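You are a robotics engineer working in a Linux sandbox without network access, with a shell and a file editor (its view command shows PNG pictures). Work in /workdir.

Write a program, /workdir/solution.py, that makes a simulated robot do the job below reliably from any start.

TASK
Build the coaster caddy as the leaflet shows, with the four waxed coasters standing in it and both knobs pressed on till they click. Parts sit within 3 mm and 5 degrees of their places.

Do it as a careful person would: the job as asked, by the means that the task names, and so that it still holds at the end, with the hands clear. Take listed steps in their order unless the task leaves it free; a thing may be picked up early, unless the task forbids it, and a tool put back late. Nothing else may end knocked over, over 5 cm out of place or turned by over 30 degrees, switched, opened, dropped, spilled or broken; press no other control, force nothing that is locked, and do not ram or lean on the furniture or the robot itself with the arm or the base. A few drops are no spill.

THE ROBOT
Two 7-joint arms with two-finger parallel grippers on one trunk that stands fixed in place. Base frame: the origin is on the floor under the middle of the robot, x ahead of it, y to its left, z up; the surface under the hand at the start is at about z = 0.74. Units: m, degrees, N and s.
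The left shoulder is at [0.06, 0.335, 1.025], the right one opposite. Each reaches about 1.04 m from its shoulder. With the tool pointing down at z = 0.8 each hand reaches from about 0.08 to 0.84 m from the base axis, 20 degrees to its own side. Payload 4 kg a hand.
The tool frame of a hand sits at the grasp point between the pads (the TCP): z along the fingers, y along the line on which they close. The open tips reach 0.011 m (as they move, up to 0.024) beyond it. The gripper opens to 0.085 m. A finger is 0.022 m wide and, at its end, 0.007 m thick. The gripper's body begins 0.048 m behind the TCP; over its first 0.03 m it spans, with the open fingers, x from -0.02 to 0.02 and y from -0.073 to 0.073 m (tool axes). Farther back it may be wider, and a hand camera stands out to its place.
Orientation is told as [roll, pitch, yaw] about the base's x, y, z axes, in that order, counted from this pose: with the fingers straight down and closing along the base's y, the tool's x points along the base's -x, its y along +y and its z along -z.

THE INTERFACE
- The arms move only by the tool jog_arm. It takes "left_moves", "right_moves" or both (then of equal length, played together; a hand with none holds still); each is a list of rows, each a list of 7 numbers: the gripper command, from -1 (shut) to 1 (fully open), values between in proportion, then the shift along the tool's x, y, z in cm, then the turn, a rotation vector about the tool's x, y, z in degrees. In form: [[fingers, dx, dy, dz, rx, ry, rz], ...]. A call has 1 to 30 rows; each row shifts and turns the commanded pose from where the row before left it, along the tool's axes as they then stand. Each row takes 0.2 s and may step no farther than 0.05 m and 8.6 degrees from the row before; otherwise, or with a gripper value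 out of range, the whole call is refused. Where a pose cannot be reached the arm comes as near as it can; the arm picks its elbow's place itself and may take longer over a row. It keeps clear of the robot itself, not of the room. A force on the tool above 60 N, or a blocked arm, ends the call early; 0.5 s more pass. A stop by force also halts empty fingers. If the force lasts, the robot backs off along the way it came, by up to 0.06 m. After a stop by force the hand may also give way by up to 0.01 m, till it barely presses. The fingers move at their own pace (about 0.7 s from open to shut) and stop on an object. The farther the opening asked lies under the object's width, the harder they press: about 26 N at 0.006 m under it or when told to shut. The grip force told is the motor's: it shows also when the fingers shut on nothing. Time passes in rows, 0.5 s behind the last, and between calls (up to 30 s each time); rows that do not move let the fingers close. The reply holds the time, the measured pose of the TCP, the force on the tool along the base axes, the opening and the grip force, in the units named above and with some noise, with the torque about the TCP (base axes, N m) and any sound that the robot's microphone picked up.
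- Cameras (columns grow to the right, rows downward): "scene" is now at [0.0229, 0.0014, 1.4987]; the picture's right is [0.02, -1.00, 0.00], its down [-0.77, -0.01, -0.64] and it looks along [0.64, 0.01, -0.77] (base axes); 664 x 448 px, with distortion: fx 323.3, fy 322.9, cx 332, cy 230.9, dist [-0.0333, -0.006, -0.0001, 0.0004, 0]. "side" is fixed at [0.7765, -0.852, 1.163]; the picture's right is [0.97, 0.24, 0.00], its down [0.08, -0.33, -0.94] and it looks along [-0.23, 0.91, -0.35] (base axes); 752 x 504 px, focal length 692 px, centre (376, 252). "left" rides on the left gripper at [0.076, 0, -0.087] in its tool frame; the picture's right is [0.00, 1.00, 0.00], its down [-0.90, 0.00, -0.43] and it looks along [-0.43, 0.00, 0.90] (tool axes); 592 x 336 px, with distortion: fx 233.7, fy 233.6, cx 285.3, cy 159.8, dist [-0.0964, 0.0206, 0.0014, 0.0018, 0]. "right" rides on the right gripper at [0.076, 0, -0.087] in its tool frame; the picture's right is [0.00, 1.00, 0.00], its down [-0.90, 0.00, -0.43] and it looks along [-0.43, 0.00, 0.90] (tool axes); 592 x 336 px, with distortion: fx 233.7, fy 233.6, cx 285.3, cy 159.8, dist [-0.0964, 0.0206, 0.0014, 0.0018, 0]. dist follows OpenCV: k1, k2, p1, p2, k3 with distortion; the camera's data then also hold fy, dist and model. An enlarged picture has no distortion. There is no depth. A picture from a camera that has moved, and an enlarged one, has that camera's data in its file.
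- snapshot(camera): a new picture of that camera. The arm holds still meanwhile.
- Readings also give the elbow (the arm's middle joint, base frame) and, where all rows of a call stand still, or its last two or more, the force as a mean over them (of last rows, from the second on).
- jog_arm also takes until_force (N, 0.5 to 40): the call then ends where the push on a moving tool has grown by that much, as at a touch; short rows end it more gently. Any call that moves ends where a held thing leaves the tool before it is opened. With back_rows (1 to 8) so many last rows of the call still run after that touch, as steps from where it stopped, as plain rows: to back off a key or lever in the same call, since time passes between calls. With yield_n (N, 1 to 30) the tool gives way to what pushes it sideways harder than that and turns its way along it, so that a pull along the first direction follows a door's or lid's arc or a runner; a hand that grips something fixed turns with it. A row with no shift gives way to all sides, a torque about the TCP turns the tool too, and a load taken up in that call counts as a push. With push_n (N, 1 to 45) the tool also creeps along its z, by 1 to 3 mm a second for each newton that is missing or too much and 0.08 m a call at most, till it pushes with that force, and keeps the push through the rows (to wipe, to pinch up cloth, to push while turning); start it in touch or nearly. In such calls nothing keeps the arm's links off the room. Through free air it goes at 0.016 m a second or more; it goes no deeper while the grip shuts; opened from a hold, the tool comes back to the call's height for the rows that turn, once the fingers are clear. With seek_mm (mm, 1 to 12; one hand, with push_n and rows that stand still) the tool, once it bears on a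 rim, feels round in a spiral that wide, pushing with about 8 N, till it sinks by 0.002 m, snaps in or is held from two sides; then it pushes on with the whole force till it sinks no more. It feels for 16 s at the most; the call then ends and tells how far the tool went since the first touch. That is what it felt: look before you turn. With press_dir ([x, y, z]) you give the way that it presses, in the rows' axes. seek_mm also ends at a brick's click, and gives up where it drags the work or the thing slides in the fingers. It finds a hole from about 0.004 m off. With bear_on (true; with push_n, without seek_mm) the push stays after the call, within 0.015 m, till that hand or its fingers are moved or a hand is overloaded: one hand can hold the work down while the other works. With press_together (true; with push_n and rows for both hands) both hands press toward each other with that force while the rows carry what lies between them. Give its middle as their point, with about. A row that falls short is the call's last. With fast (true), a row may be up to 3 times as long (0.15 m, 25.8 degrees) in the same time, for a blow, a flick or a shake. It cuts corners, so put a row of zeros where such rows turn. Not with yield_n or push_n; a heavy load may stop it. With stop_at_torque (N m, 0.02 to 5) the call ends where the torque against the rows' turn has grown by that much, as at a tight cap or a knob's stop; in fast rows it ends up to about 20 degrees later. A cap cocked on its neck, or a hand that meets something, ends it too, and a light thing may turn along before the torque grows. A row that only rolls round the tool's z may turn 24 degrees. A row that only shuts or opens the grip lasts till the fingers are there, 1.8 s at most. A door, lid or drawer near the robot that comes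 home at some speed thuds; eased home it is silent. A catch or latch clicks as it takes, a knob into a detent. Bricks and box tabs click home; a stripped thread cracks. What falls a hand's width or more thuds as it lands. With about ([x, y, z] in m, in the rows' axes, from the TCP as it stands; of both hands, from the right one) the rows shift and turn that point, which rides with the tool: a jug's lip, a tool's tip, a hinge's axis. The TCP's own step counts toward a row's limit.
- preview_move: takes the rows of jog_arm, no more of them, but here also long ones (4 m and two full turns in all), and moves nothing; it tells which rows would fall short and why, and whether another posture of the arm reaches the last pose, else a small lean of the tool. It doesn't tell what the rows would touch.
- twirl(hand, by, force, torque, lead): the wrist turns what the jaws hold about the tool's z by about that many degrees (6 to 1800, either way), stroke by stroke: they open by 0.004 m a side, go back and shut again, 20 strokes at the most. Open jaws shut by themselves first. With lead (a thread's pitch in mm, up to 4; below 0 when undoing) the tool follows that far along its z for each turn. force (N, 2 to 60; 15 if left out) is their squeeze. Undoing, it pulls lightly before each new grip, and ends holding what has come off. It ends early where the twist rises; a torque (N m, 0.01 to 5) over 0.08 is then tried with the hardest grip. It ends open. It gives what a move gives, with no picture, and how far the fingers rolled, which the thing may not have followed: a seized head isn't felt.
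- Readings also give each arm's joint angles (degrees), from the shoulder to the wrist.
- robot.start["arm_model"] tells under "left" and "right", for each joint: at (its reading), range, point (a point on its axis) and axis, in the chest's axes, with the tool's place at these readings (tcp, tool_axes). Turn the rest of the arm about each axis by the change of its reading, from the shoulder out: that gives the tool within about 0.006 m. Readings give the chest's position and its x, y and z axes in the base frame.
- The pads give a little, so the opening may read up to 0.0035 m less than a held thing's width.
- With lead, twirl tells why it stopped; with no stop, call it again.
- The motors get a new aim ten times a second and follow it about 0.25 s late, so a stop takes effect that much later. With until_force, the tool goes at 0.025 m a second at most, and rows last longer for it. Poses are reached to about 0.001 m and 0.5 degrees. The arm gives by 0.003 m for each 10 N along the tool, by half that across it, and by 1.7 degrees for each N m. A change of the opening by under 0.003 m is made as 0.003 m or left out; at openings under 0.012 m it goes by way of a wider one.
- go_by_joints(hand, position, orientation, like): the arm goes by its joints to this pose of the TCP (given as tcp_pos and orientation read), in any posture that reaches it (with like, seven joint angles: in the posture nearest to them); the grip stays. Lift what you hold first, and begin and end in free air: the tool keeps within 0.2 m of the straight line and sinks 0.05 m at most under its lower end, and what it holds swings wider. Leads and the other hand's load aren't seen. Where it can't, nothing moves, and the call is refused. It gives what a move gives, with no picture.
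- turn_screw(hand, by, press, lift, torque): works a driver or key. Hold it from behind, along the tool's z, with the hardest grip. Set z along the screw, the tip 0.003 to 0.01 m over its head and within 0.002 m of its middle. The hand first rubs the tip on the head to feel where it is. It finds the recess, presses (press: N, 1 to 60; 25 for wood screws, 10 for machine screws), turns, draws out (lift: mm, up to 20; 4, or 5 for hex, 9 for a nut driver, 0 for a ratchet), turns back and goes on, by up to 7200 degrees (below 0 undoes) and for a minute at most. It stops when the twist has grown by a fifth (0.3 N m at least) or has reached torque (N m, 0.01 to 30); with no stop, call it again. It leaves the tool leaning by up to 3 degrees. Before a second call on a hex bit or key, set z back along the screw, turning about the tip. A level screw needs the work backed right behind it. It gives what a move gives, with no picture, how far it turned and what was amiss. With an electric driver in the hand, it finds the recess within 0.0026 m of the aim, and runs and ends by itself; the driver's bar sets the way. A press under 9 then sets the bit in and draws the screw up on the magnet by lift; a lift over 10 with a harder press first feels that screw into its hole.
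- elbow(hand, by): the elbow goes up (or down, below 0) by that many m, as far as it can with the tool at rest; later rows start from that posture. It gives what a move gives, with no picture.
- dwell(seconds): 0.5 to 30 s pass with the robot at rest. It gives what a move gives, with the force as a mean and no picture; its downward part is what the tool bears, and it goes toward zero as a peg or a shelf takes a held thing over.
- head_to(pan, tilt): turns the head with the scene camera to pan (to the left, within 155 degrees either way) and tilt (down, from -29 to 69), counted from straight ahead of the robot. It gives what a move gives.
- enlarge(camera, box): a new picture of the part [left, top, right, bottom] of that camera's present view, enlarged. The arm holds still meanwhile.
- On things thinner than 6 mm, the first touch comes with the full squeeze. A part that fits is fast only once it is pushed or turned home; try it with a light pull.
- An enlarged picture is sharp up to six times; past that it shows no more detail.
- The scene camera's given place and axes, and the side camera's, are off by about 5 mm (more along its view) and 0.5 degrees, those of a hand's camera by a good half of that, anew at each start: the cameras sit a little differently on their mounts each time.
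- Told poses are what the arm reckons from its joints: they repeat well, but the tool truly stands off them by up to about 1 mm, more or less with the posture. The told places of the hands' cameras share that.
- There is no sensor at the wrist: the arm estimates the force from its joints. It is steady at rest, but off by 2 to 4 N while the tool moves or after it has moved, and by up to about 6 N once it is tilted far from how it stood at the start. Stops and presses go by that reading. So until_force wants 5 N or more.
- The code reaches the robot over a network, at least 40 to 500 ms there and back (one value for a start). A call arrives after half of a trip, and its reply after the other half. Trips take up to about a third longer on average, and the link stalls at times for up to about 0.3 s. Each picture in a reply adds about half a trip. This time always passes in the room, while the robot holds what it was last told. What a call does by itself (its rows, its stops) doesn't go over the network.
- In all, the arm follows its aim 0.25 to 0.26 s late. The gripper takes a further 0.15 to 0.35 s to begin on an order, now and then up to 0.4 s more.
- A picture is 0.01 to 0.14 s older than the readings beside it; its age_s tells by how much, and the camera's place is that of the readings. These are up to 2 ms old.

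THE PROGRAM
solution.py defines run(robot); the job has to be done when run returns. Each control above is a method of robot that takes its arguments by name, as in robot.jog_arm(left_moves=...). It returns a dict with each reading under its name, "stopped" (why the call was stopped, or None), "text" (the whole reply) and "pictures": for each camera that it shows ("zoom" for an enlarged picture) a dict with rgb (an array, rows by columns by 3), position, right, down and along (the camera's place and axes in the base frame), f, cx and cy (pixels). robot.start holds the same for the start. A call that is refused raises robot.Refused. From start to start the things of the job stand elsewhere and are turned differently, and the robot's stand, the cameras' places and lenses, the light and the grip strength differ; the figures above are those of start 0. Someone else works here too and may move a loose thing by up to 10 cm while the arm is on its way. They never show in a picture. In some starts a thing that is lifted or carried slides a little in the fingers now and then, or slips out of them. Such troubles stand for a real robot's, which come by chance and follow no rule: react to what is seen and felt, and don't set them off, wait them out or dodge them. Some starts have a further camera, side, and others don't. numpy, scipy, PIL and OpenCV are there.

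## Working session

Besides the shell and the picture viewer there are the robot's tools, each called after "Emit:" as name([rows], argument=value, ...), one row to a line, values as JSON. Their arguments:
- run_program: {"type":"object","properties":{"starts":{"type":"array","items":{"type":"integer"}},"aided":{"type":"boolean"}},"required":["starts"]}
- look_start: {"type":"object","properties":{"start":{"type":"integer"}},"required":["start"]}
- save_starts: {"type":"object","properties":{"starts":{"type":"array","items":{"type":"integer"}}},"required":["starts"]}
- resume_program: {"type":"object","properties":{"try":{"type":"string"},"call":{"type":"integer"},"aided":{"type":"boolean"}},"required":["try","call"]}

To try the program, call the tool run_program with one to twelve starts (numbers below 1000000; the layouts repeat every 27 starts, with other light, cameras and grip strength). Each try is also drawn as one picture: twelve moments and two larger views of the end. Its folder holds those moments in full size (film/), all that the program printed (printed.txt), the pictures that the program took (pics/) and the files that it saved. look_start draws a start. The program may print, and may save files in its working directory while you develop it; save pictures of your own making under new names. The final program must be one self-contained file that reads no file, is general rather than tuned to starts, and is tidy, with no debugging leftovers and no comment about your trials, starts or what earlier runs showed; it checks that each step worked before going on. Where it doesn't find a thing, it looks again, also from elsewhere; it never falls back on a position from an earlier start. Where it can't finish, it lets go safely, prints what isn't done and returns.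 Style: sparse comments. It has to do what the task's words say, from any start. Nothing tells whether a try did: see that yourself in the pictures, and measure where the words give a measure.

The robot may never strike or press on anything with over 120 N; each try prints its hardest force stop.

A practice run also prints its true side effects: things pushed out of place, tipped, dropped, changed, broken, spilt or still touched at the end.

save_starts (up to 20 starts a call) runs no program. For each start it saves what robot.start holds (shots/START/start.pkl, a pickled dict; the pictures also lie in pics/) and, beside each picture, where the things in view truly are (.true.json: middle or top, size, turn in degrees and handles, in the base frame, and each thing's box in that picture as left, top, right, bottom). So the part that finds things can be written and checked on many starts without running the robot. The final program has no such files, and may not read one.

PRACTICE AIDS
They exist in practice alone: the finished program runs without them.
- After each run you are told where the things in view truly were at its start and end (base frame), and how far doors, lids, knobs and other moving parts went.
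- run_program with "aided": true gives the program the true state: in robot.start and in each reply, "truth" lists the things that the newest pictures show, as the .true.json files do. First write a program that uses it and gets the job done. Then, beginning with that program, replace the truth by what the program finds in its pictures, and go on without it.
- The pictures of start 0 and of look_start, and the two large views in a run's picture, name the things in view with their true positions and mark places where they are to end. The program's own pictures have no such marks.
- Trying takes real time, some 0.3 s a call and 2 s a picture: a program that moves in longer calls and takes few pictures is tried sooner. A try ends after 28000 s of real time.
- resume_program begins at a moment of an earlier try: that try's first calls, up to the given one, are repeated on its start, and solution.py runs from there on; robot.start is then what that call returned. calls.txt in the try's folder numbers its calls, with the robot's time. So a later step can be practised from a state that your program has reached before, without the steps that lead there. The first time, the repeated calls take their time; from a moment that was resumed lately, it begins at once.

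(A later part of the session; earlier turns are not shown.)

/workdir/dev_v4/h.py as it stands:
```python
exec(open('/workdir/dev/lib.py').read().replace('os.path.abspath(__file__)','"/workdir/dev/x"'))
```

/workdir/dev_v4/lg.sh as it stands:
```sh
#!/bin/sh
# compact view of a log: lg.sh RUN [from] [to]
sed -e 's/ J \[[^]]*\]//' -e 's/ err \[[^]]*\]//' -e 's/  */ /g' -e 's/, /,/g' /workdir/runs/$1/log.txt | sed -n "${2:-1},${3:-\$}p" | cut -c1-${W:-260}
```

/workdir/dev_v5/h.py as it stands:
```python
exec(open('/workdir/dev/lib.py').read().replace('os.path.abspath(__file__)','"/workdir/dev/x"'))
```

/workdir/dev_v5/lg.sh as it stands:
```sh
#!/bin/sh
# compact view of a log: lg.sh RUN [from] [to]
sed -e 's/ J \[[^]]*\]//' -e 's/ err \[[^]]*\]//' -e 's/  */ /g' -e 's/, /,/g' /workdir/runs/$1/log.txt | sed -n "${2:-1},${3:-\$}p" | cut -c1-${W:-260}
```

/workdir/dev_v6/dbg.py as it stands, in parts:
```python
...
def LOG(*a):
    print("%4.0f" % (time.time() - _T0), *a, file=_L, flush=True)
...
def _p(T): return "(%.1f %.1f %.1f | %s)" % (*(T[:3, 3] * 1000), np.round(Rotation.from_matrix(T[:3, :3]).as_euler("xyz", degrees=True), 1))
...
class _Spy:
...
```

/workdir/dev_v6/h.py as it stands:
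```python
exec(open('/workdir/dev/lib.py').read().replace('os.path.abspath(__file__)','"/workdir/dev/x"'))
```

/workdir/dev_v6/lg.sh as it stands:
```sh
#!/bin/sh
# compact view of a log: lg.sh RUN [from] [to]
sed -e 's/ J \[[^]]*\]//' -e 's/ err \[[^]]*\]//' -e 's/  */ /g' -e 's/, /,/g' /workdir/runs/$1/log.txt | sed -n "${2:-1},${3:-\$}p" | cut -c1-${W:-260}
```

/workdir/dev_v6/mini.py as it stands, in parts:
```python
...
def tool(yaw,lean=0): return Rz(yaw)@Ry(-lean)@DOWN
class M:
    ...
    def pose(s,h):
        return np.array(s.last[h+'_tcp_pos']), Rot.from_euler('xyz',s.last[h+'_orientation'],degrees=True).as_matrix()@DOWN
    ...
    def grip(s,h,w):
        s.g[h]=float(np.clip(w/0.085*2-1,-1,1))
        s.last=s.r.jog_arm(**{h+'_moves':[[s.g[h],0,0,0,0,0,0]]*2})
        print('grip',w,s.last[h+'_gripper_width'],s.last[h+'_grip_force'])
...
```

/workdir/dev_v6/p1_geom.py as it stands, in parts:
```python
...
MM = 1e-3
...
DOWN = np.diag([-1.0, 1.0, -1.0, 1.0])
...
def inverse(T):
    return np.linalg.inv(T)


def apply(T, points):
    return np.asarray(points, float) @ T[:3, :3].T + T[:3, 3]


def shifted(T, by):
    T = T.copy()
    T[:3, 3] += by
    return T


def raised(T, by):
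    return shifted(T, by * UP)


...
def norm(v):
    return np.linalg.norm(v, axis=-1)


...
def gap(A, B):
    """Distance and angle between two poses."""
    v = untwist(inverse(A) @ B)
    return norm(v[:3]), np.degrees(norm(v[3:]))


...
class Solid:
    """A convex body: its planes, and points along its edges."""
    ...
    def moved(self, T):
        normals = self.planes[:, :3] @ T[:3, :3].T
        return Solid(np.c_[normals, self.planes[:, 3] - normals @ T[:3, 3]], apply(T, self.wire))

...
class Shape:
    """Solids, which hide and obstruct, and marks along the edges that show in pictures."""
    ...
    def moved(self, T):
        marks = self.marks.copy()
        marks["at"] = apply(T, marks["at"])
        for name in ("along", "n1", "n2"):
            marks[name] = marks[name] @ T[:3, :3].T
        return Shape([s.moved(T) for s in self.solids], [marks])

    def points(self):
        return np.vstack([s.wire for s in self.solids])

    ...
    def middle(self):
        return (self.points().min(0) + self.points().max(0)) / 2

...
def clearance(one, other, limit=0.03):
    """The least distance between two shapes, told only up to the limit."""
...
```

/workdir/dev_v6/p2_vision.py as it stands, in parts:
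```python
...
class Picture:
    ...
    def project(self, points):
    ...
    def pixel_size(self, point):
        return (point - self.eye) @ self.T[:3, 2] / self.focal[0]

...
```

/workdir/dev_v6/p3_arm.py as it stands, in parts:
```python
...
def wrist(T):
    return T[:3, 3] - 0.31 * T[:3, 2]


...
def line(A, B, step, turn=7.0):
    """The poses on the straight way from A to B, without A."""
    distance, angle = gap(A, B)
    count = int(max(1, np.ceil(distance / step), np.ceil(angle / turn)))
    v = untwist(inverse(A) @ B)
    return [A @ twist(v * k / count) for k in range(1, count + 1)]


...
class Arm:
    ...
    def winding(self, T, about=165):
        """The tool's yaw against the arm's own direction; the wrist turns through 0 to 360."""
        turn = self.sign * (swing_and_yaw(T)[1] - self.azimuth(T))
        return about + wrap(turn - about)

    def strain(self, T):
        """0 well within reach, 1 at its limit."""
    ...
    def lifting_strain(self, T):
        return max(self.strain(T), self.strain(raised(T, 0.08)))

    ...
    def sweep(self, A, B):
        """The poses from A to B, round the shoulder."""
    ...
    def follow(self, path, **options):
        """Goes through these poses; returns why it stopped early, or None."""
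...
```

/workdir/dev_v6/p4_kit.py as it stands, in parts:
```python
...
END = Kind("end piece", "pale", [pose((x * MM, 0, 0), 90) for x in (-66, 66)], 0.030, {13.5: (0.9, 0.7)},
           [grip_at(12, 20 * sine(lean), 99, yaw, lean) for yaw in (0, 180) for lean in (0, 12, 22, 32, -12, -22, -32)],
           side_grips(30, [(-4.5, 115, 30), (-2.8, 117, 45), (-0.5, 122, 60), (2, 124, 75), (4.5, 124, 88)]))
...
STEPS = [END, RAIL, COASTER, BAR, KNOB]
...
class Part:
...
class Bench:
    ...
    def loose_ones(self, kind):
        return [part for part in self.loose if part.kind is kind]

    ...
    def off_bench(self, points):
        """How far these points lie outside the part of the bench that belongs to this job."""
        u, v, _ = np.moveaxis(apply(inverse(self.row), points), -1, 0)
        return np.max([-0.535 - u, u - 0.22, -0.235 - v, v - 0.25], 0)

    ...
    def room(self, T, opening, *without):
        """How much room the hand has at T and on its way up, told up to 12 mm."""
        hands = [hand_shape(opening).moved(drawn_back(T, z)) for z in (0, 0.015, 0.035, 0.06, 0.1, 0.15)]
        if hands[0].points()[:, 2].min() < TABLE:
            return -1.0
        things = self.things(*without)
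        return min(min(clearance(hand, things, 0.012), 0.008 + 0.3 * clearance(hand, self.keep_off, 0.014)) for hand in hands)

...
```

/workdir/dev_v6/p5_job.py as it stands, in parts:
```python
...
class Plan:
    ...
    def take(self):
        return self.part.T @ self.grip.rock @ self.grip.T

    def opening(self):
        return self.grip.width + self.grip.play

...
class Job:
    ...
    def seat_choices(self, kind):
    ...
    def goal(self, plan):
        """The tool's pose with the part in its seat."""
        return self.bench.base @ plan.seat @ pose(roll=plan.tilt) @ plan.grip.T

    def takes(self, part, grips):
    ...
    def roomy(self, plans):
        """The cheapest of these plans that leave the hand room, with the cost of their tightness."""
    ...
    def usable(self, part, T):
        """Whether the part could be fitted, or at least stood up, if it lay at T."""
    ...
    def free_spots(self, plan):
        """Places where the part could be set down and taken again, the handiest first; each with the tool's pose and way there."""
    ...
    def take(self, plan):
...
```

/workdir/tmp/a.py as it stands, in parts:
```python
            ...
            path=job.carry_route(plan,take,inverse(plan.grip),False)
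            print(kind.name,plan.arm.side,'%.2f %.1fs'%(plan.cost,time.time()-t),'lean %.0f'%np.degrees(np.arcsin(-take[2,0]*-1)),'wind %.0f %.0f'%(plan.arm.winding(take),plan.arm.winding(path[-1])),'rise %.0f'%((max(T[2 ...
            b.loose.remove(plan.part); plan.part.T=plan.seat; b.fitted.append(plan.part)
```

View /workdir/runs/042_start73/film.png

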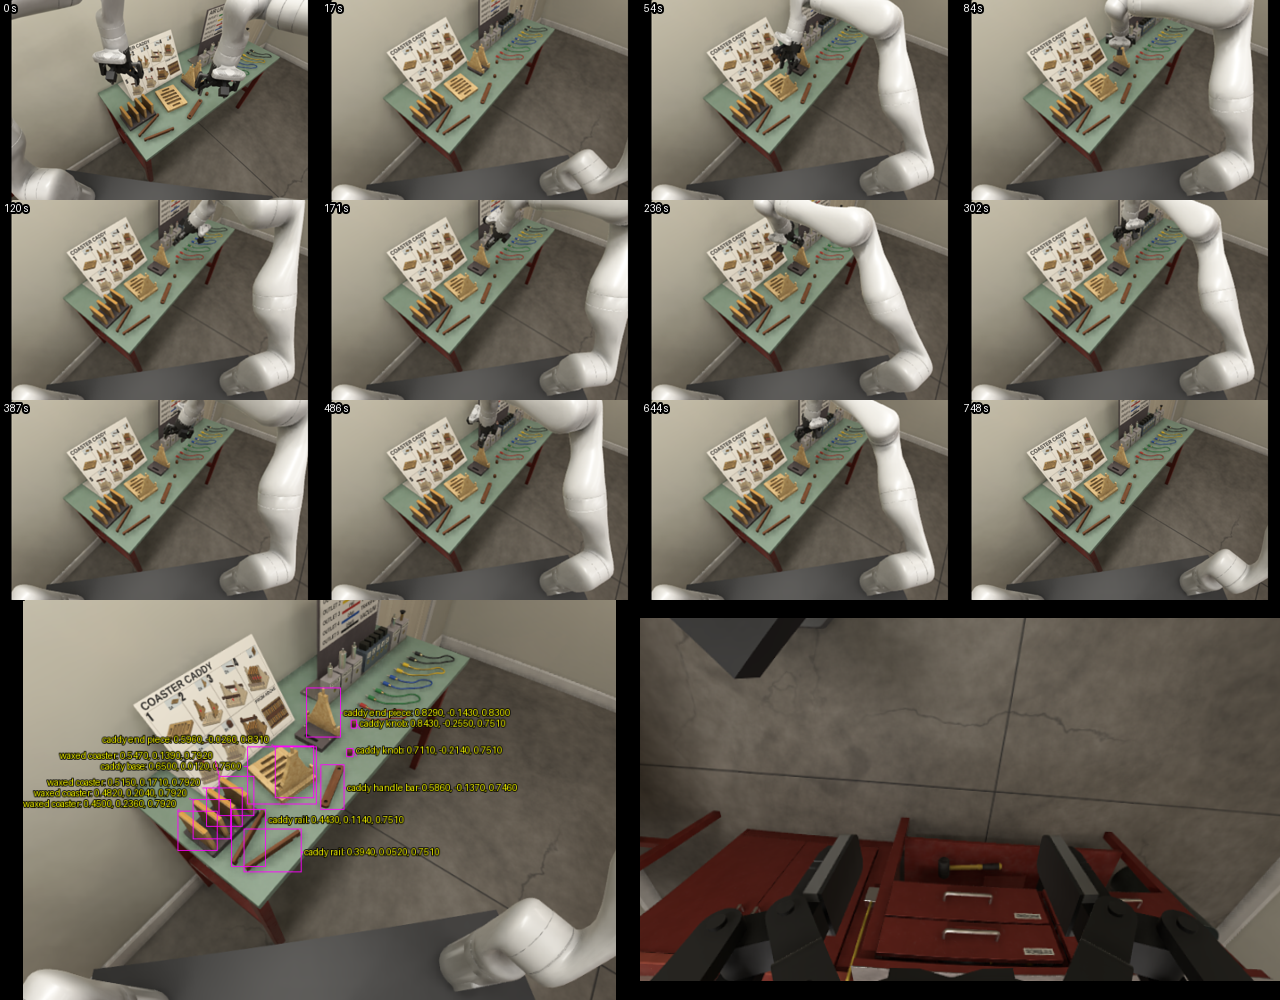

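```bash
cd /workdir && cat dev/lib.py; cat > tmp/ld.py <<'E'
exec(open('/workdir/dev/h.py').read())
class Rb:
    Refused=KeyError
    def preview_move(s,**k): return {'text':''}
KN={k.name:k for k in STEPS}
def load(run,call,n):
    r=Rb(); r.start=pickle.load(open(f'/workdir/shots/{n%27}/start.pkl','rb'))
    job=Job(r); b=job.bench
    st=pickle.load(open(f'/workdir/runs/{run}/s{call:03d}.pkl','rb'))
    b.base, b.fixed, b.rough, b.keep_off = st["base"], st["fixed"], st["rough"], Shape([Solid(*q) for q in st["keep_off"]])
    b.row = st["row"]
    job.spot = st.get("spot"); b.loose = [Part(KN[n], *r) for n, *r in st["loose"]]; b.fitted = [Part(KN[n], T) for n, T in st["fitted"]]
    for a in job.arms: a.T=a.aim=a.rest; a.joints=[0]*6+[180-a.winding(a.rest)]
    return job
def P(T): return "(%.1f %.1f %.1f | %s)" % (*(T[:3, 3] * 1000), np.round(Rotation.from_matrix(T[:3, :3]).as_euler("xyz", degrees=True), 1))
E
cat > tmp/a1.py <<'E'
exec(open('/workdir/tmp/ld.py').read())
for run,n in (('042_start73',73),('042_start19',19)):
    job=load(run,27,n); b=job.bench
    part=b.loose_ones(END)[0]; print(run,P(part.T),P(b.base),P(b.fixed['leaflet']),P(b.row))
    for pl in job.takes(part,END.grips+END.spare_grips):
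        print(pl.arm.side,P(pl.grip.T@DOWN),'strain %.2f'%pl.arm.lifting_strain(pl.take()),'room %.1f'%(1000*b.room(pl.take(),pl.opening(),part)),'wind %.0f'%pl.arm.winding(pl.take()), 'dist %.3f'%norm(wrist(raised(pl.take(),.08))-pl.arm.shoulder))
        if pl.grip in END.grips:
            for seat,tilt,c in job.seat_choices(END):
                q=replace(pl,seat=seat,tilt=tilt); put=job.goal(q)
                print('     put strain %.2f wind %.0f room %.1f dist %.3f'%(q.arm.lifting_strain(put),q.arm.winding(put),1000*b.room(put,q.grip.width+.004,part),norm(wrist(raised(put,.08))-pl.arm.shoulder)))
E
python3 tmp/a1.py
```

```text
import os,sys,pickle,json,time,glob
_d=os.path.dirname(os.path.abspath(__file__))
for _f in sorted(glob.glob(_d+'/p[0-9]_*.py')): exec(compile(open(_f).read(),_f,'exec'))
np.set_printoptions(precision=2,suppress=True,linewidth=200)
def draw(pic,shapes,screens=None,k=2,cols=((0,255,255),(255,0,255),(255,255,0))):
    im=cv2.resize(np.ascontiguousarray(pic.data['rgb']),None,fx=k,fy=k,interpolation=cv2.INTER_CUBIC)
    for i,s in enumerate(shapes):
        m=pic.visible(s,total(shapes[:i]+shapes[i+1:])+(screens or Shape()))
        if len(m):
            for u in pic.project(m['at']): cv2.circle(im,tuple(int(round(v*16)) for v in (u+.5)*k-.5),14,cols[i%len(cols)],-1,cv2.LINE_AA,4)
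    return im
def save(name,ims,cols=2):
    h=max(i.shape[0] for i in ims); w=max(i.shape[1] for i in ims)
    W=np.zeros((h*((len(ims)+cols-1)//cols),w*cols,3),np.uint8)
    for n,i in enumerate(ims): W[(n//cols)*h:(n//cols)*h+i.shape[0],(n%cols)*w:(n%cols)*w+i.shape[1]]=i
    cv2.imwrite(name,W[...,::-1])
def tcp(r,h):
    ro,pi,ya=r[h+'_orientation']; return pose(r[h+'_tcp_pos'],ya,pi,ro)@DOWN
def show(v): return np.r_[v[:3]*1000,np.degrees(v[3:])]
def truth_of(s):
    out=[]
    for f in sorted(glob.glob(f'/workdir/shots/{s}/pics/*.true.json')):
        for t in json.load(open(f))['things']:
            if not any(u['name']==t['name'] and u['centre']==t['centre'] for u in out): out.append(t)
    return out
def wire(im,pic,shape,k,col=(255,0,255)):
    for s in shape.solids:
        for u in pic.project(s.wire):
            if abs(u).max()<5000: cv2.circle(im,tuple(int(round(v)) for v in (u+.5)*k-.5),1,col,-1)
    return im
class _Rb:
    Refused=KeyError
    def preview_move(s,**k): return {'text':''}
def restored(run,n,layout=0):
    r=_Rb(); r.start=pickle.load(open(f'/workdir/shots/{layout}/start.pkl','rb'))
    job=Job(r); b=job.bench; st=pickle.load(open(f'/workdir/runs/{run}/s{n:03d}.pkl','rb')); K={k.name:k for k in STEPS}
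    b.base, b.fixed, b.rough, b.keep_off = st["base"], st["fixed"], st["rough"], Shape([Solid(*q) for q in st["keep_off"]])
    b.row = st["row"]
    job.spot=st.get("spot"); b.loose = [Part(K[n], *r) for n, *r in st["loose"]]; b.fitted = [Part(K[n], T) for n, T in st["fitted"]]
    for a, v in zip(job.arms, st["arms"]):
        a.camera, a.aim, a.command = v; a.T=a.aim; a.joints=[0]*6+[180-a.winding(a.T)]
    return job
042_start73 (827.7 -142.0 760.0 | [ 0.  0. 45.]) (650.0 11.5 760.0 | [ 0.   0.  34.5]) (756.3 110.5 740.0 | [  0.    0.  -45.1]) (799.7 -113.0 740.0 | [  0.    0.  -45.1])
left (0.0 19.8 134.0 | [  0. -45. -90.]) strain 0.81 room 12.0 wind 342 dist 0.694
left (0.0 19.8 134.0 | [-0. 45. 90.]) strain 0.43 room 12.0 wind 162 dist 0.694
left (0.0 21.3 134.0 | [  0. -60. -90.]) strain 0.77 room 12.0 wind 341 dist 0.634
left (0.0 21.3 134.0 | [-0. 60. 90.]) strain 0.33 room 12.0 wind 161 dist 0.634
right (-1.5 0.0 121.3 | [  0. -22.   0.]) strain 1.06 room 12.0 wind 324 dist 0.728
     put strain 2.34 wind 257 room 12.0 dist 0.799
     put strain 2.08 wind 95 room 12.0 dist 0.784
right (-2.1 0.0 119.4 | [  0. -32.   0.]) strain 0.29 room 12.0 wind 322 dist 0.684
     put strain 2.43 wind 254 room 12.0 dist 0.803
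     put strain 2.05 wind 99 room 12.0 dist 0.783
right (-1.5 0.0 121.3 | [  0.  22. 180.]) strain 1.06 room 12.0 wind 144 dist 0.728
     put strain 2.34 wind 77 room 12.0 dist 0.799
     put strain 2.08 wind 275 room 12.0 dist 0.784
right (-2.1 0.0 119.4 | [  0.  32. 180.]) strain 0.25 room 12.0 wind 142 dist 0.684
     put strain 2.43 wind 74 room 12.0 dist 0.803
     put strain 2.05 wind 279 room 12.0 dist 0.783
right (0.0 19.8 134.0 | [  0. -45. -90.]) strain 0.90 room 12.0 wind 76 dist 0.719
right (0.0 19.8 134.0 | [-0. 45. 90.]) strain 0.90 room 12.0 wind 256 dist 0.719
right (0.0 21.3 134.0 | [  0. -60. -90.]) strain 0.49 room 12.0 wind 80 dist 0.697
right (0.0 21.3 134.0 | [-0. 60. 90.]) strain 0.49 room 12.0 wind 260 dist 0.697
042_start19 (827.3 -141.6 760.0 | [ 0.   0.  45.3]) (648.2 12.3 760.0 | [ 0.  0. 35.]) (738.0 97.4 740.0 | [  0.    0.  -43.8]) (790.4 -117.6 740.0 | [  0.   0. -45.])
left (0.0 19.8 134.0 | [  0. -45. -90.]) strain 0.81 room 12.0 wind 343 dist 0.693
left (0.0 19.8 134.0 | [-0. 45. 90.]) strain 0.42 room 12.0 wind 163 dist 0.693
left (0.0 21.3 134.0 | [  0. -60. -90.]) strain 0.78 room 12.0 wind 341 dist 0.633
left (0.0 21.3 134.0 | [-0. 60. 90.]) strain 0.33 room 12.0 wind 161 dist 0.633
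right (-1.5 0.0 121.3 | [  0. -22.   0.]) strain 1.06 room 12.0 wind 324 dist 0.729
     put strain 2.33 wind 257 room 12.0 dist 0.798
     put strain 2.05 wind 95 room 12.0 dist 0.783
right (-2.1 0.0 119.4 | [  0. -32.   0.]) strain 0.28 room 12.0 wind 321 dist 0.684
     put strain 2.42 wind 254 room 12.0 dist 0.803
     put strain 2.02 wind 99 room 12.0 dist 0.781
right (-1.5 0.0 121.3 | [  0.  22. 180.]) strain 1.06 room 12.0 wind 144 dist 0.729
     put strain 2.33 wind 77 room 12.0 dist 0.798
     put strain 2.05 wind 275 room 12.0 dist 0.783
right (-2.1 0.0 119.4 | [  0.  32. 180.]) strain 0.25 room 12.0 wind 141 dist 0.684
     put strain 2.42 wind 74 room 12.0 dist 0.803
     put strain 2.02 wind 279 room 12.0 dist 0.781
right (0.0 19.8 134.0 | [  0. -45. -90.]) strain 0.88 room 12.0 wind 76 dist 0.718
right (0.0 19.8 134.0 | [-0. 45. 90.]) strain 0.88 room 12.0 wind 256 dist 0.718
right (0.0 21.3 134.0 | [  0. -60. -90.]) strain 0.47 room 12.0 wind 80 dist 0.696
right (0.0 21.3 134.0 | [-0. 60. 90.]) strain 0.47 room 12.0 wind 260 dist 0.696
```

```bash
cd /workdir && cat > tmp/a2.py <<'E'
exec(open('/workdir/tmp/ld.py').read())
from collections import Counter
for run,n in (('042_start73',73),('042_start19',19)):
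    job=load(run,27,n); bench=b=job.bench
    part=b.loose_ones(END)[0]
    print([(p.kind.name,np.round(apply(inverse(b.row),p.middle())*1000),p.rough) for p in b.loose])
    for plan in job.roomy(job.takes(part,END.grips+END.spare_grips)):
        arm, shape=plan.arm, plan.part.kind.shape
        A, G = (plan.take(), inverse(plan.grip.T))
        down = shape.moved(plan.grip.down)
        down = shifted(plan.grip.down, -np.r_[down.middle()[:2], down.points()[:, 2].min()])
        keys=list(product(range(-480, 130, 30), range(-165, -90, 35), range(0,360,30)))
        places = [bench.row @ pose((u * MM, v * MM, 0), yaw) @ down for u, v, yaw in keys]
        tools = [P @ inverse(G) for P in places]
        costs = [2 * arm.lifting_strain(T) ** 2 + gap(A, T)[0] * 2 + abs(arm.winding(T) - arm.winding(A)) / 300 for T in tools]
        things = bench.things(plan.part) + bench.keep_off
        c=Counter(); good=[]
        for cost,Pl,T,k in zip(costs,places,tools,keys):
            if cost>3.5: continue
            placed = plan.load().moved(T)
            if bench.off_bench(placed.points()).max() >= -0.02: c['off']+=1
            elif clearance(placed, things) <= 0.025: c['near']+=1
            elif bench.room(T, plan.opening(), plan.part) <= 0.008: c['room']+=1
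            elif not job.usable(part,Pl): c['unusable']+=1
            else: good.append((k,round(cost,2)))
        print(plan.arm.side,P(plan.grip.T@DOWN),round(plan.cost,2),dict(c),good, len(list(job.free_spots(plan))))
E
python3 tmp/a2.py
```

```text
[('coaster', array([-356.,   -1.,   52.]), False), ('coaster', array([-402.,   -0.,   52.]), False), ('coaster', array([-448.,    0.,   52.]), False), ('coaster', array([-494.,    1.,   52.]), False), ('end piece', array([40., -1., 90.]), False), ('handle bar', array([-136., -169.,    6.]), False), ('rail', array([-410., -169.,   11.]), True), ('rail', array([-414.,  -92.,   11.]), False), ('knob', array([   8., -135.,   11.]), False), ('knob', array([122., -68.,  11.]), True)]
right (0.0 21.3 134.0 | [  0. -60. -90.]) 1.12 {'off': 96, 'near': 303, 'unusable': 1} [] 0
left (0.0 19.8 134.0 | [-0. 45. 90.]) 1.18 {'off': 83, 'near': 270} [] 0
right (0.0 19.8 134.0 | [  0. -45. -90.]) 1.31 {'off': 110, 'near': 332, 'unusable': 1} [] 0
left (0.0 21.3 134.0 | [-0. 60. 90.]) 1.47 {'off': 69, 'near': 251} [] 0
left (0.0 19.8 134.0 | [  0. -45. -90.]) 1.54 {'off': 81, 'near': 270} [] 0
right (0.0 21.3 134.0 | [-0. 60. 90.]) 1.62 {'off': 95, 'near': 304, 'unusable': 1} [] 0
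[('coaster', array([-353.,    8.,   52.]), False), ('coaster', array([-399.,    8.,   52.]), False), ('coaster', array([-445.,    8.,   52.]), False), ('coaster', array([-491.,    8.,   52.]), False), ('end piece', array([43.,  9., 90.]), False), ('handle bar', array([-132., -159.,    6.]), False), ('rail', array([-408., -168.,   11.]), True), ('rail', array([-409.,  -83.,   11.]), False), ('knob', array([  11., -124.,   11.]), False), ('knob', array([121., -68.,  11.]), True)]
right (0.0 21.3 134.0 | [  0. -60. -90.]) 1.1 {'off': 96, 'near': 303, 'unusable': 2} [] 0
left (0.0 19.8 134.0 | [-0. 45. 90.]) 1.17 {'off': 84, 'near': 274} [((-300, -130, 0), np.float64(1.03)), ((-300, -130, 180), np.float64(1.14))] 2
right (0.0 19.8 134.0 | [  0. -45. -90.]) 1.27 {'off': 113, 'near': 336, 'unusable': 2} [((-300, -130, 180), np.float64(2.23))] 1
left (0.0 21.3 134.0 | [-0. 60. 90.]) 1.47 {'off': 69, 'near': 250} [((-300, -130, 0), np.float64(1.29)), ((-300, -130, 180), np.float64(1.16))] 2
left (0.0 19.8 134.0 | [  0. -45. -90.]) 1.55 {'off': 80, 'near': 272} [((-300, -130, 0), np.float64(1.03)), ((-300, -130, 180), np.float64(1.5))] 2
right (0.0 21.3 134.0 | [-0. 60. 90.]) 1.6 {'off': 96, 'near': 305, 'unusable': 2} [] 0
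```

```bash
cd /workdir && cat dev/pk.sh; for r in 042_start14 042_start25; do n=$(grep -n "PLAN coaster" runs/$r/log.txt | sed -n 4p | cut -d: -f1); W=170 dev/lg.sh $r $n $((n+110)) | grep -v "preview\|check_part\|check_holders" | sed -e "s/{'until_force': 7}//" -e 's/stopped in row//' | head -85; echo; done
```

```text
#!/bin/sh
# pk.sh RUN PATTERN [lines]: pecks and checks from the first line that matches
grep -e PLAN -e " at \[" -e SLIDE -e HELD -e "true caddy" -e "true waxed" -e sits_right -e TROUBLE -e "held \[" -e snapshot -e LOCATED -e locate -e DROP -e NOTE /workdir/runs/$1/log.txt | sed -e 's/  */ /g' | cut -c1-170 | awk "/$2/{p=1} p" | sed -e 's/^ *[0-9]* at \[ */[/' | awk '/^\[/{printf "%s ",$0;next}{print "\n"$0}' | grep -v '^$' | head -${3:-40} | cut -c1-${W:-700}
 462 PLAN coaster Grip left cost 4.34 part (634.5 199.6 745.0 | [0. 0. 0.1]) grip (-43.2 0.0 102.6 | [ 0. -20. 0.]) rock 0 seat (-39.0 0.0 -14.0 | [ 0. 0. -90.]) 2
 463 #206 t430 l 1 [0.1292,0.7491,1.08] [0.0,0.1,130.2] F [1.0,-1.2,1.0] w 0.0853 
 468 #207 t436 l 22 [0.5915,0.2019,0.9156] [0.1,-19.8,0.3] F [0.4,0.1,1.8] w 0.0853 
 470 #209 snapshot left
 471 fit check_base sup 0.93 m 0.74 n 303 chg [ 2.71 -0.3 1.08 -0.05 -0.16 0.06] (624.8 -97.8 761.1 | [-0. -0.2 0.1])
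 472 #210 t441 l 4 [0.5947,0.1981,0.9159] [0.0,-20.1,0.3] F [1.1,-1.3,0.5] w 0.0315 
 475 #211 t444 l 14 {'until_force': 10} [0.5953,0.1983,0.8477] [0.1,-20.1,0.2] F [0.3,0.0,1.3] w 0.0315 
 476 #212 t446 l 2 [0.5954,0.1982,0.8477] [0.0,-20.1,0.3] F [0.3,-0.1,1.5] w 0.0151 
 479 #214 snapshot left
 485 #215 t454 l 27 [0.4492,0.0164,0.873] [2.2,-25.3,-9.4] F [0.6,-0.6,-0.6] w 0.0147 
 488 #216 t457 l 12 [0.4509,-0.1046,0.9103] [2.2,-25.2,-9.4] F [0.4,-2.0,0.5] w 0.0147 
 491 #218 snapshot left
 491 held [ 1 ] weight 3.14
 491 fit sight sup 0.95 m 0.82 n 86 chg [ 0. 0.1 0. -0.18 0. -0.03] (450.8 -104.6 910.8 | [177.7 25.3 170.6])
 491 fit check_base sup 0.87 m 0.74 n 440 chg [-1.49 -0.23 0.31 -0.06 -0.1 -0.16] (623.4 -98.0 760.3 | [-0.1 -0.1 -0.2])
 491 HELD true-believed [-2.7 0.3 0.5] tilt 92 rel [-1.4 0.4 0.4]
 493 #219 t461 l 2 [0.4589,-0.1065,0.912] [2.1,-25.3,-9.4] F [1.8,-1.1,0.8] w 0.0147 
 498 #220 t466 l 24 {'until_force': 9} [0.566,-0.133,0.9142] [2.1,-25.1,-9.5] F [1.7,-2.0,-0.9] w 0.0147 
 501 #222 snapshot left
 501 held [ 1 ] weight 3.14
 501 fit sight sup 0.98 m 0.79 n 87 chg [ 0. -0.11 0. -0.07 0. -0. ] (566.4 -132.6 914.5 | [177.7 25.2 170.5])
 501 fit check_base sup 0.87 m 0.69 n 761 chg [-0.4 0.18 0.45 0.08 -0.21 -0.02] (623.0 -97.9 760.4 | [ 0.1 -0.2 -0. ])
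 501 HELD true-believed [-2.3 0.1 -0.1] tilt 92 rel [-1.3 0.4 -0.2]
 503 #223 t470 l 6  [0.5655,-0.1327,0.9027] [2.2,-25.2,-9.5] F [1.4,0.7,0.1] w 0.0147 
 503 at [ 0.3 -0.12] h 58.3
 507 #224 t474 l 17  [0.5675,-0.1326,0.8647] [2.2,-25.2,-9.5] F [0.7,-1.2,3.9] w 0.0147 
 507 at [0.56 0.29] h 20.3
 510 #225 t477 l 9  [0.5677,-0.1326,0.8588] [2.2,-25.2,-9.5] F [0.3,-1.6,1.9] w 0.0147 
 510 at [0.75 0.32] h 14.4
 514 #226 t480 l 18  [0.5694,-0.1344,0.8602] [2.5,-22.0,-9.6] F [0.4,-0.3,3.2] w 0.0147 STOP  11 (left hand): F
 514 at [-1.47 -0.63] h 13.1
 516 #227 t482 l 5  [0.5697,-0.1342,0.8605] [2.4,-21.9,-9.6] F [-0.1,-0.6,3.8] w 0.0147 
 516 at [-1.7 -0.58] h 13.3
 519 #228 t485 l 17  [0.5742,-0.1342,0.8612] [2.6,-19.2,-9.4] F [0.1,-1.6,3.4] w 0.0147 STOP  10 (left hand): F
 519 at [-0.13 0.7 ] h 12.0
 523 #229 t488 l 18  [0.5742,-0.1369,0.8606] [2.8,-16.7,-9.6] F [1.9,0.4,1.1] w 0.0147 STOP  11 (left hand): F
 523 at [-3.87 -1.66] h 9.7
 527 #230 t491 l 17  [0.5756,-0.1375,0.8613] [3.2,-14.2,-9.8] F [1.4,-0.3,-0.8] w 0.0147 STOP  10 (left hand): F
 527 at [-7.05 -1.31] h 9.0
 530 #231 t493 l 18  [0.5752,-0.1372,0.8605] [3.4,-12.6,-9.8] F [-0.2,-0.8,1.2] w 0.0147 STOP  9 (left hand): F
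 530 at [-10.64 -0.64] h 7.4
 533 #232 t496 l 15  [0.576,-0.1375,0.8601] [3.1,-11.0,-9.7] F [0.9,-3.3,-0.8] w 0.0147 STOP  7 (left hand): F
 533 at [-12.95 -1.3 ] h 6.2
 537 #233 t499 l 15  [0.5772,-0.1375,0.8609] [3.2,-10.4,-9.7] F [-1.3,-1.0,0.9] w 0.0147 STOP  11 (left hand): F
 537 at [-12.83 -0.9 ] h 6.7
 541 #234 t502 l 16  [0.5782,-0.1379,0.861] [3.2,-10.0,-9.6] F [0.5,-0.4,-0.1] w 0.0147 STOP  12 (left hand): F
 541 at [-12.56 -1.09] h 6.7
 544 #235 t505 l 16  [0.5803,-0.1372,0.8617] [3.1,-9.0,-9.6] F [-1.5,-1.0,1.1] w 0.0147 STOP  11 (left hand): F
 544 at [-12.45 -0.25] h 7.0
 548 #236 t508 l 16  [0.5792,-0.1372,0.861] [3.1,-9.4,-9.6] F [1.1,-0.8,2.4] w 0.0147 STOP  9 (left hand): F
 548 at [-12.84 -0.43] h 6.4
 552 #237 t511 l 16  [0.5795,-0.1383,0.8617] [3.2,-8.8,-9.6] F [-0.8,-1.0,4.6] w 0.0147 STOP  11 (left hand): F
 552 at [-13.46 -1.26] h 6.9
 556 #238 t514 l 16  [0.5814,-0.1393,0.8617] [3.1,-8.0,-9.4] F [-0.9,0.5,0.8] w 0.0147 STOP  12 (left hand): F
 556 at [-13.01 -2.06] h 6.6
 561 #239 t517 l 16  [0.5829,-0.1382,0.8616] [3.0,-7.4,-9.4] F [-0.2,-1.5,0.2] w 0.0147 STOP  10 (left hand): F
 561 at [-12.87 -0.92] h 6.3
 565 #240 t520 l 15  [0.5846,-0.1383,0.862] [3.0,-6.6,-9.6] F [-1.8,-0.9,0.8] w 0.0147 STOP  10 (left hand): F
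 565 at [-12.66 -0.81] h 6.5
 569 #241 t522 l 16  [0.5857,-0.1376,0.8626] [3.0,-6.0,-9.6] F [0.5,-2.6,2.5] w 0.0147 STOP  9 (left hand): F
 569 at [-12.79 0.07] h 6.9
 573 #242 t525 l 16  [0.587,-0.1394,0.8626] [3.0,-5.7,-9.4] F [-0.7,-0.6,3.2] w 0.0147 STOP  9 (left hand): F
 573 at [-11.83 -1.45] h 6.8
 578 #243 t528 l 16  [0.5891,-0.1391,0.8635] [3.0,-3.9,-9.3] F [-1.0,-2.4,2.0] w 0.0147 STOP  10 (left hand): F
 578 at [-13.22 -0.77] h 7.3
 582 #244 t531 l 16  [0.5902,-0.1406,0.8626] [3.0,-3.5,-9.7] F [0.9,-0.1,3.6] w 0.0147 STOP  9 (left hand): F
 582 at [-12.73 -2.16] h 6.3
 582 at [-12.73 -2.16] h 6.3
 587 #245 t535 l 16 [0.5904,-0.1443,0.924] [3.3,-7.2,-9.7] F [-0.4,-1.2,0.2] w 0.0147 
 591 #246 t538 l 10 [0.5848,-0.1347,0.9774] [3.3,-7.3,-9.7] F [2.0,-1.7,1.4] w 0.0147 
 596 #247 t542 l 17 {'until_force': 9} [0.5649,-0.1321,0.9144] [2.0,-24.8,-9.5] F [1.4,-0.9,0.9] w 0.0147 
 598 #249 snapshot left
 598 SLIDE [ 0 ] weight 3.14
 598 TROUBLE the coaster slid in the fingers
 598 HELD true-believed [ 4.8 0.3 11.1] tilt 92 rel [ 5. 5.5 10.9]
 607 #251 t552 l 27 [0.476,-0.0442,0.9213] [-0.4,-19.8,59.4] F [0.6,-1.4,0.2] w 0.0147 
 610 #252 t554 l 7 [0.4862,0.0248,0.915] [-0.3,-19.8,59.3] F [-1.2,-1.6,2.1] w 0.0147 
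 617 #253 t560 l 27 {'until_force': 12} [0.4857,0.0248,0.86] [-0.2,-19.9,59.2] F [0.2,-2.1,0.1] w 0.0147 
 620 #254 t564 l 15 {'until_force': 12} [0.4865,0.0241,0.842] [-0.1,-20.1,59.3] F [0.7,0.0,0.9] w 0.0147 STOP  15 (left hand): F
 622 #255 t566 l 2 [0.4865,0.0249,0.842] [-0.1,-20.1,59.3] F [0.7,-0.6,0.5] w 0.0199 
 624 #256 t568 l 9 [0.486,0.0247,0.9118] [-0.2,-20.0,59.3] F [-0.5,-3.1,-1.5] w 0.0199 
 624 STATE at call 256
 626 PLAN coaster Grip left cost 4.25 part (508.2 60.9 740.0 | [ 0. 0. 59.3]) grip (-45.0 0.0 100.8 | [ 0. -30. 0.]) rock 0 seat (-39.0 0.0 -14.0 | [ 0. 0. -90.]) 2
 627 #259 t571 l 1 [0.4861,0.0246,0.9114] [-0.1,-20.1,59.3] F [-0.3,-3.1,-1.6] w 0.0199 
 629 #260 t573 l 2 [0.4853,0.0227,0.9048] [0.2,-30.2,59.2] F [0.5,-1.2,1.7] w 0.0853 

 427 PLAN coaster Grip right cost 4.45 part (534.9 198.6 745.0 | [ 0. 0. -0.1]) grip (-43.2 0.0 102.6 | [ 0. -20. 0.]) rock 0 seat (-39.0 0.0 -14.0 | [ 0. 0. -90.]) 2
 428 #201 t368 r 2 [0.485,-0.1588,0.9491] [2.2,-9.9,5.7] F [-0.1,0.8,-1.5] w 0.05 
 431 #202 t371 r 11 [0.4925,0.1985,0.9082] [-0.1,-19.8,0.0] F [-1.3,-0.2,-2.4] w 0.0848 
 433 #204 snapshot right
 433 fit check_base sup 0.77 m 0.70 n 163 chg [ 0.43 -0.79 0.2 -0.02 0.04 -0.25] (523.4 -136.0 760.2 | [-0. 0. -0.3])
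 435 #205 t375 r 4 [0.4937,0.1995,0.9076] [-0.2,-20.3,0.0] F [-1.0,-0.5,0.0] w 0.0308 
 438 #206 t379 r 13 {'until_force': 10} [0.4934,0.1989,0.8475] [-0.1,-19.8,0.0] F [-0.1,0.5,-0.2] w 0.0308 
 439 #207 t380 r 2 [0.4933,0.1989,0.8472] [-0.1,-19.8,0.0] F [-0.2,0.3,-1.0] w 0.0148 
 441 #209 snapshot right
 448 #210 t388 r 27 [0.3787,-0.0221,0.8838] [2.2,-24.7,4.7] F [0.3,1.1,-3.0] w 0.0148 
 453 #211 t392 r 16 [0.4642,-0.174,0.9601] [2.4,-24.7,4.6] F [-2.9,0.7,-1.1] w 0.0148 
 457 #212 t395 r 13 {'until_force': 9} [0.4749,-0.1829,0.9132] [2.3,-24.7,4.7] F [-1.4,-0.9,-1.3] w 0.0148 
 458 #214 snapshot right
 458 held [ 1 ] weight 3.35
 458 fit sight sup 0.99 m 0.73 n 86 chg [ 0. 0.02 0. -0.04 0. 0.09] (475.1 -183.3 913.6 | [ 177.6 24.7 -175.4])
 459 fit check_base sup 0.85 m 0.64 n 762 chg [-0.79 1.1 -0.48 -0.01 -0.19 0.17] (522.6 -134.9 759.5 | [-0. -0.2 0.2])
 459 HELD true-believed [-1.6 -0.1 0.3] tilt 92 rel [-1. -0.1 0.2]
 460 #215 t398 r 6  [0.4745,-0.1827,0.9025] [2.3,-24.6,5.2] F [0.9,-0.6,-1.0] w 0.0148 
 460 at [-0.3 0.28] h 58.4
 464 #216 t402 r 17  [0.4763,-0.1827,0.8642] [2.3,-24.6,5.2] F [-1.1,0.2,0.4] w 0.0148 
 464 at [-0.21 0.1 ] h 20.1
 466 #217 t404 r 9  [0.4764,-0.183,0.8579] [2.3,-24.7,5.2] F [0.3,-1.1,-0.2] w 0.0148 
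 466 at [ 0.23 -0.21] h 13.9
 470 #218 t407 r 18  [0.4751,-0.1821,0.8576] [2.0,-23.2,5.2] F [-0.8,-2.0,4.4] w 0.0148 STOP  9 (right hand): F
 470 at [-1.08 0.26] h 12.2
 472 #219 t409 r 18  [0.4742,-0.182,0.8584] [2.2,-22.8,5.1] F [-0.7,-1.3,1.3] w 0.0148 STOP  8 (right hand): F
 472 at [-3.36 0.76] h 12.7
 476 #220 t412 r 20  [0.4751,-0.1834,0.8572] [2.2,-21.7,5.1] F [-0.9,-0.6,1.9] w 0.0148 STOP  11 (right hand): F
 476 at [-3. -0.71] h 10.6
 480 #221 t414 r 17  [0.4756,-0.1833,0.857] [2.1,-20.4,5.1] F [0.2,0.1,-1.0] w 0.0148 STOP  7 (right hand): F
 480 at [-4.92 -0.82] h 9.3
 482 #222 t416 r 17  [0.4752,-0.1825,0.8589] [2.1,-20.1,4.9] F [2.0,-0.5,1.6] w 0.0148 STOP  7 (right hand): F
 482 at [-5.58 -0.14] h 11.0
 485 #223 t418 r 17  [0.4753,-0.1825,0.8594] [2.2,-20.0,4.7] F [0.3,-0.6,-0.2] w 0.0148 STOP  6 (right hand): F
 485 at [-5.6 -0.1] h 11.4
 486 #224 t419 r 18  [0.4762,-0.1822,0.861] [2.3,-19.9,4.7] F [-1.5,0.8,0.5] w 0.0148 STOP  4 (right hand): F
 486 at [-6.88 0.3 ] h 13.0
 490 #225 t422 r 19  [0.4758,-0.1825,0.8596] [2.2,-18.9,4.7] F [0.2,-0.9,2.1] w 0.0148 STOP  10 (right hand): F
 490 at [-7.13 -0.12] h 10.8
 492 #226 t423 r 18  [0.4766,-0.182,0.8607] [2.3,-18.3,4.5] F [0.1,-0.7,1.2] w 0.0148 STOP  4 (right hand): F
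 492 at [-7.28 0.37] h 11.5
 495 #227 t426 r 18  [0.4766,-0.182,0.8603] [2.2,-18.2,4.5] F [0.0,0.3,-1.3] w 0.0148 STOP  8 (right hand): F
 495 at [-7.51 0.18] h 11.0
 497 #228 t427 r 18  [0.4765,-0.1819,0.8607] [2.2,-18.2,4.5] F [-1.3,0.4,0.8] w 0.0148 STOP  6 (right hand): F
 497 at [-7.56 0.29] h 11.4
 500 #229 t430 r 18  [0.4768,-0.1819,0.8607] [2.2,-17.9,4.7] F [1.6,0.1,-0.5] w 0.0148 STOP  8 (right hand): F
 500 at [-7.84 0.41] h 11.2
 502 #230 t431 r 18  [0.4765,-0.1823,0.8602] [2.2,-18.0,4.6] F [1.3,0.8,-2.9] w 0.0148 STOP  6 (right hand): F
 502 at [-8.04 -0.03] h 10.8
 505 #231 t433 r 18  [0.476,-0.1829,0.8595] [2.4,-18.4,4.5] F [0.1,1.0,-0.7] w 0.0148 STOP  7 (right hand): F
 505 at [-7.91 -0.28] h 10.4
 507 #232 t436 r 18  [0.4746,-0.1835,0.8592] [2.6,-19.0,4.4] F [0.8,0.5,-1.2] w 0.0148 STOP  7 (right hand): F
 507 at [-8.26 -0.44] h 10.5
 510 #233 t438 r 17  [0.4744,-0.1831,0.859] [2.5,-18.6,4.4] F [-0.4,0.0,0.2] w 0.0148 STOP  8 (right hand): F
 510 at [-9.19 -0.2 ] h 10.0
 513 #234 t440 r 18  [0.4742,-0.1828,0.8588] [2.3,-18.6,4.3] F [-0.2,0.3,-1.1] w 0.0148 STOP  7 (right hand): F
 513 at [-9.38 -0.34] h 9.8
 515 #235 t442 r 17  [0.4734,-0.1827,0.8596] [2.4,-18.7,4.2] F [0.0,-0.6,3.1] w 0.0148 STOP  7 (right hand): F
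 515 at [-9.88 -0.05] h 10.7
 518 #236 t444 r 17  [0.4741,-0.1827,0.86] [2.4,-17.9,4.1] F [0.1,-0.7,-0.5] w 0.0148 STOP  7 (right hand): F
 518 at [-10.64 -0.15] h 10.5
 518 at [-10.64 -0.15] h 10.5
 521 #237 t447 r 15 [0.4696,-0.183,0.9174] [2.4,-17.9,4.1] F [-1.0,-0.3,-1.7] w 0.0148 
 523 #238 t448 r 2 [0.4739,-0.182,0.9185] [2.5,-17.9,4.1] F [-1.0,0.9,-0.6] w 0.0148 
 524 #239 t450 r 2 {'until_force': 9} [0.4738,-0.1821,0.914] [2.1,-24.8,5.1] F [1.2,-0.3,-1.2] w 0.0148 
 526 #241 snapshot right
 526 SLIDE [ 0 ] weight 3.35
 526 TROUBLE the coaster slid in the fingers
 526 HELD true-believed [1. 0.7 4. ] tilt 92 rel [14.8 2.4 2.7]
 535 #243 t458 r 27 [0.3662,-0.2144,0.9251] [0.7,-21.7,-56.2] F [1.2,1.5,-2.1] w 0.0148 
 539 #244 t462 r 14 [0.3696,-0.3552,0.914] [0.1,-19.8,-90.6] F [-0.8,0.3,-1.5] w 0.0148 
 544 #245 t468 r 27 {'until_force': 12} [0.3703,-0.3554,0.8617] [0.2,-19.8,-90.6] F [-0.4,0.3,-0.5] w 0.0148 
 547 #246 t471 r 16 {'until_force': 12} [0.3701,-0.3546,0.8421] [0.1,-19.7,-90.6] F [0.5,0.7,-0.2] w 0.0152 STOP  14 (right hand): F
 548 #247 t472 r 2 [0.3702,-0.3558,0.8422] [0.1,-19.8,-90.6] F [-0.6,0.2,0.0] w 0.02 
 550 #248 t475 r 9 [0.3698,-0.3554,0.9128] [0.2,-19.8,-90.6] F [0.3,-1.1,-2.3] w 0.02 
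 550 STATE at call 248
 554 PLAN coaster Grip right cost 4.29 part (370.1 -398.7 740.0 | [ 0. 0. -90.5]) grip (43.2 -0.0 102.6 | [ 0. -20. 180.]) rock 0 seat (-39.0 0.0 -14.0 | [ 0. 0. -90.]) 2
 555 #251 t477 r 1 [0.3698,-0.3552,0.9124] [0.1,-19.8,-90.6] F [0.3,-1.1,-2.3] w 0.02 
 559 #252 t483 r 27 [0.3696,-0.4421,0.9023] [0.2,-20.2,89.1] F [0.7,2.0,-0.3] w 0.0848 
 562 #254 snapshot right
 562 fit check_base sup 0.43 m 0.28 n 645 chg [ 0.01 -0.86 0.34 0.19 -0.12 0.24] (522.6 -135.7 760.3 | [ 0.2 -0.1 0.2])
 563 fit check_base sup 0.77 m 0.56 n 650 chg [-1.02 2.74 -0.07 0.09 -0.12 0.89] (509.8 -136.1 759.9 | [ 0.1 -0.1 -3.9])
 564 #255 t487 r 4 [0.3697,-0.4414,0.9026] [0.1,-20.2,89.3] F [0.1,1.1,-1.0] w 0.0312 
 567 #256 t490 r 13 {'until_force': 10} [0.3696,-0.4413,0.8426] [0.2,-20.2,89.3] F [1.3,2.5,-0.6] w 0.0312 
 568 #257 t491 r 2 [0.3696,-0.4413,0.8426] [0.1,-20.2,89.3] F [1.4,2.5,-0.5] w 0.0148 
```

```bash
cd /workdir && cat dev/x.sh; sed -n 222,230p runs/042_start14/calls.txt | cut -c1-200; grep -c side runs/042_start14/calls.txt; ls runs/042_start14/pics | head; grep "true waxed\|true caddy base" runs/042_start14/log.txt | tail -22; grep "true waxed\|true caddy base" runs/042_start25/log.txt | tail -22
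```

```text
#!/bin/sh
# x.sh FILE: the library plus an experiment
cd /workdir; cat dev/p[0-9]_*.py dev/dbg.py $1 > solution.py; python3 -m py_compile solution.py
222 468.0 s snapshot
223 470.2 s jog_arm
224 474.4 s jog_arm
225 477.0 s jog_arm
226 480.1 s jog_arm
227 482.0 s jog_arm
228 484.9 s jog_arm
229 487.8 s jog_arm
230 490.6 s jog_arm
0
000_left.json
000_left.png
000_right.json
000_right.png
000_scene.json
000_scene.png
000_side.json
000_side.png
006_scene.json
006_scene.png
 399       true caddy base [  0.2  -0.4 -10. ] yaw 179.5 tilt 0
 399       true waxed coaster [12.4 -0.6 33. ] yaw -89.5 tilt 90
 399       true waxed coaster [38.7 -0.7 33. ] yaw -90.5 tilt 90
 455       true caddy base [ -0.5   0.1 -10. ] yaw 179.7 tilt 0
 455       true waxed coaster [-13.6   0.1  33. ] yaw -89.3 tilt 90
 455       true waxed coaster [12.8 -0.9 33. ] yaw -90.3 tilt 90
 455       true waxed coaster [38.1 -1.1 33. ] yaw -90.3 tilt 90
 686       true caddy base [  0.8   1.  -10. ] yaw -180.0 tilt 0
 686       true waxed coaster [-37.7   1.7  33. ] yaw -90.0 tilt 90
 686       true waxed coaster [-13.2   0.1  33. ] yaw -90.0 tilt 90
 686       true waxed coaster [13.1 -0.3 33. ] yaw -90.0 tilt 90
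 686       true waxed coaster [39.2  0.4 33. ] yaw -91.0 tilt 90
 741       true caddy base [  1.5   1.6 -10. ] yaw -179.8 tilt 0
 741       true waxed coaster [-37.    2.1  33. ] yaw -89.8 tilt 90
 741       true waxed coaster [-12.5   0.6  33. ] yaw -89.8 tilt 90
 741       true waxed coaster [13.8  0.3 33. ] yaw -89.8 tilt 90
 741       true waxed coaster [40.  1. 33.] yaw -90.8 tilt 90
 923       true caddy base [  0.1   0.1 -10. ] yaw -179.8 tilt 0
 923       true waxed coaster [-38.5   1.6  33. ] yaw -89.8 tilt 90
 923       true waxed coaster [-13.    0.2  33. ] yaw -90.8 tilt 90
 923       true waxed coaster [13.3 -0.1 33. ] yaw -89.8 tilt 90
 923       true waxed coaster [38.6 -0.5 33. ] yaw -90.8 tilt 90
 118       true caddy base [ -0.2  -0.1 -10. ] yaw 179.6 tilt 0
 197       true caddy base [  0.5  -0.2 -10. ] yaw 179.6 tilt 0
 276       true caddy base [ -1.7  -0.2 -10. ] yaw 179.9 tilt 0
 325       true caddy base [  0.8   1.  -10. ] yaw 179.9 tilt 0
 325       true waxed coaster [39.9 -0.2 33. ] yaw -90.1 tilt 90
 373       true caddy base [ -0.2   0.8 -10. ] yaw -180.0 tilt 0
 373       true waxed coaster [12.8  0.5 33. ] yaw -89.0 tilt 90
 373       true waxed coaster [38.9 -0.3 33. ] yaw -90.0 tilt 90
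 425       true caddy base [  0.3   0.9 -10. ] yaw -179.8 tilt 0
 425       true waxed coaster [-12.8   1.2  33. ] yaw -89.8 tilt 90
 425       true waxed coaster [13.2 -0.4 33. ] yaw -89.8 tilt 90
 425       true waxed coaster [39.4 -0.  33. ] yaw -89.8 tilt 90
 610       true caddy base [ -0.   -1.2 -10. ] yaw 179.6 tilt 0
 610       true waxed coaster [-39.   -0.6  33. ] yaw -90.4 tilt 90
 610       true waxed coaster [-13.   -0.6  33. ] yaw -89.4 tilt 90
 610       true waxed coaster [13.  -1.7 33. ] yaw -89.4 tilt 90
 610       true waxed coaster [39.  -1.8 33. ] yaw -90.4 tilt 90
 654       true caddy base [  0.9  -0.9 -10. ] yaw 179.8 tilt 0
 654       true waxed coaster [-38.1  -0.4  33. ] yaw -90.2 tilt 90
 654       true waxed coaster [-12.1  -0.4  33. ] yaw -89.2 tilt 90
 654       true waxed coaster [13.9 -1.4 33. ] yaw -89.2 tilt 90
 654       true waxed coaster [39.9 -1.4 33. ] yaw -90.2 tilt 90
```

```bash
cd /workdir && cat > tmp/x1.py <<'E'
def run(robot):
    spy=_Spy(robot)
    r=robot.start
    LOG(r["left_tcp_pos"], r["left_orientation"], r["left_force"])
    for cam in ("side","scene","left"):
        s=spy.snapshot(camera=cam)
        LOG([(t["name"], t["centre"], t.get("yaw"), t.get("tilt")) for t in s["truth"] if "caddy" in t["name"] or "waxed" in t["name"]])
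        if cam!="left":
            p=Picture(s["pictures"][cam]); c=p.project(np.array([[0.59,-0.13,0.82]]))[0]; h=0.09/p.pixel_size(np.array([0.59,-0.13,0.82]))
            spy.enlarge(camera=cam,box=[int(c[0]-h*1.3),int(c[1]-h),int(c[0]+h*1.3),int(c[1]+h)])
    # the other hand looks
    job=Job(spy); a=job.arms[1]
    T=tool((0.575,-0.135,0.83),0,0)
    for yaw,lean in ((-90,-55),):
        T=tool((0.575,-0.135,0.83),-90,55)@pose((0,0,-0.10))
        LOG(_p(T), a.strain(T))
        up=raised(T,0.15)
        a.follow(a.sweep(a.aim,up)); a.follow(line(a.aim,T,0.01))
        s=spy.snapshot(camera="right")
        p=Picture(s["pictures"]["right"]); c=p.project(np.array([[0.585,-0.135,0.82]]))[0]
        spy.enlarge(camera="right",box=[int(c[0]-110),max(0,int(c[1]-75)),int(c[0]+110),int(c[1]+75)])
E
dev/x.sh tmp/x1.py
```

```text
(no output)
```

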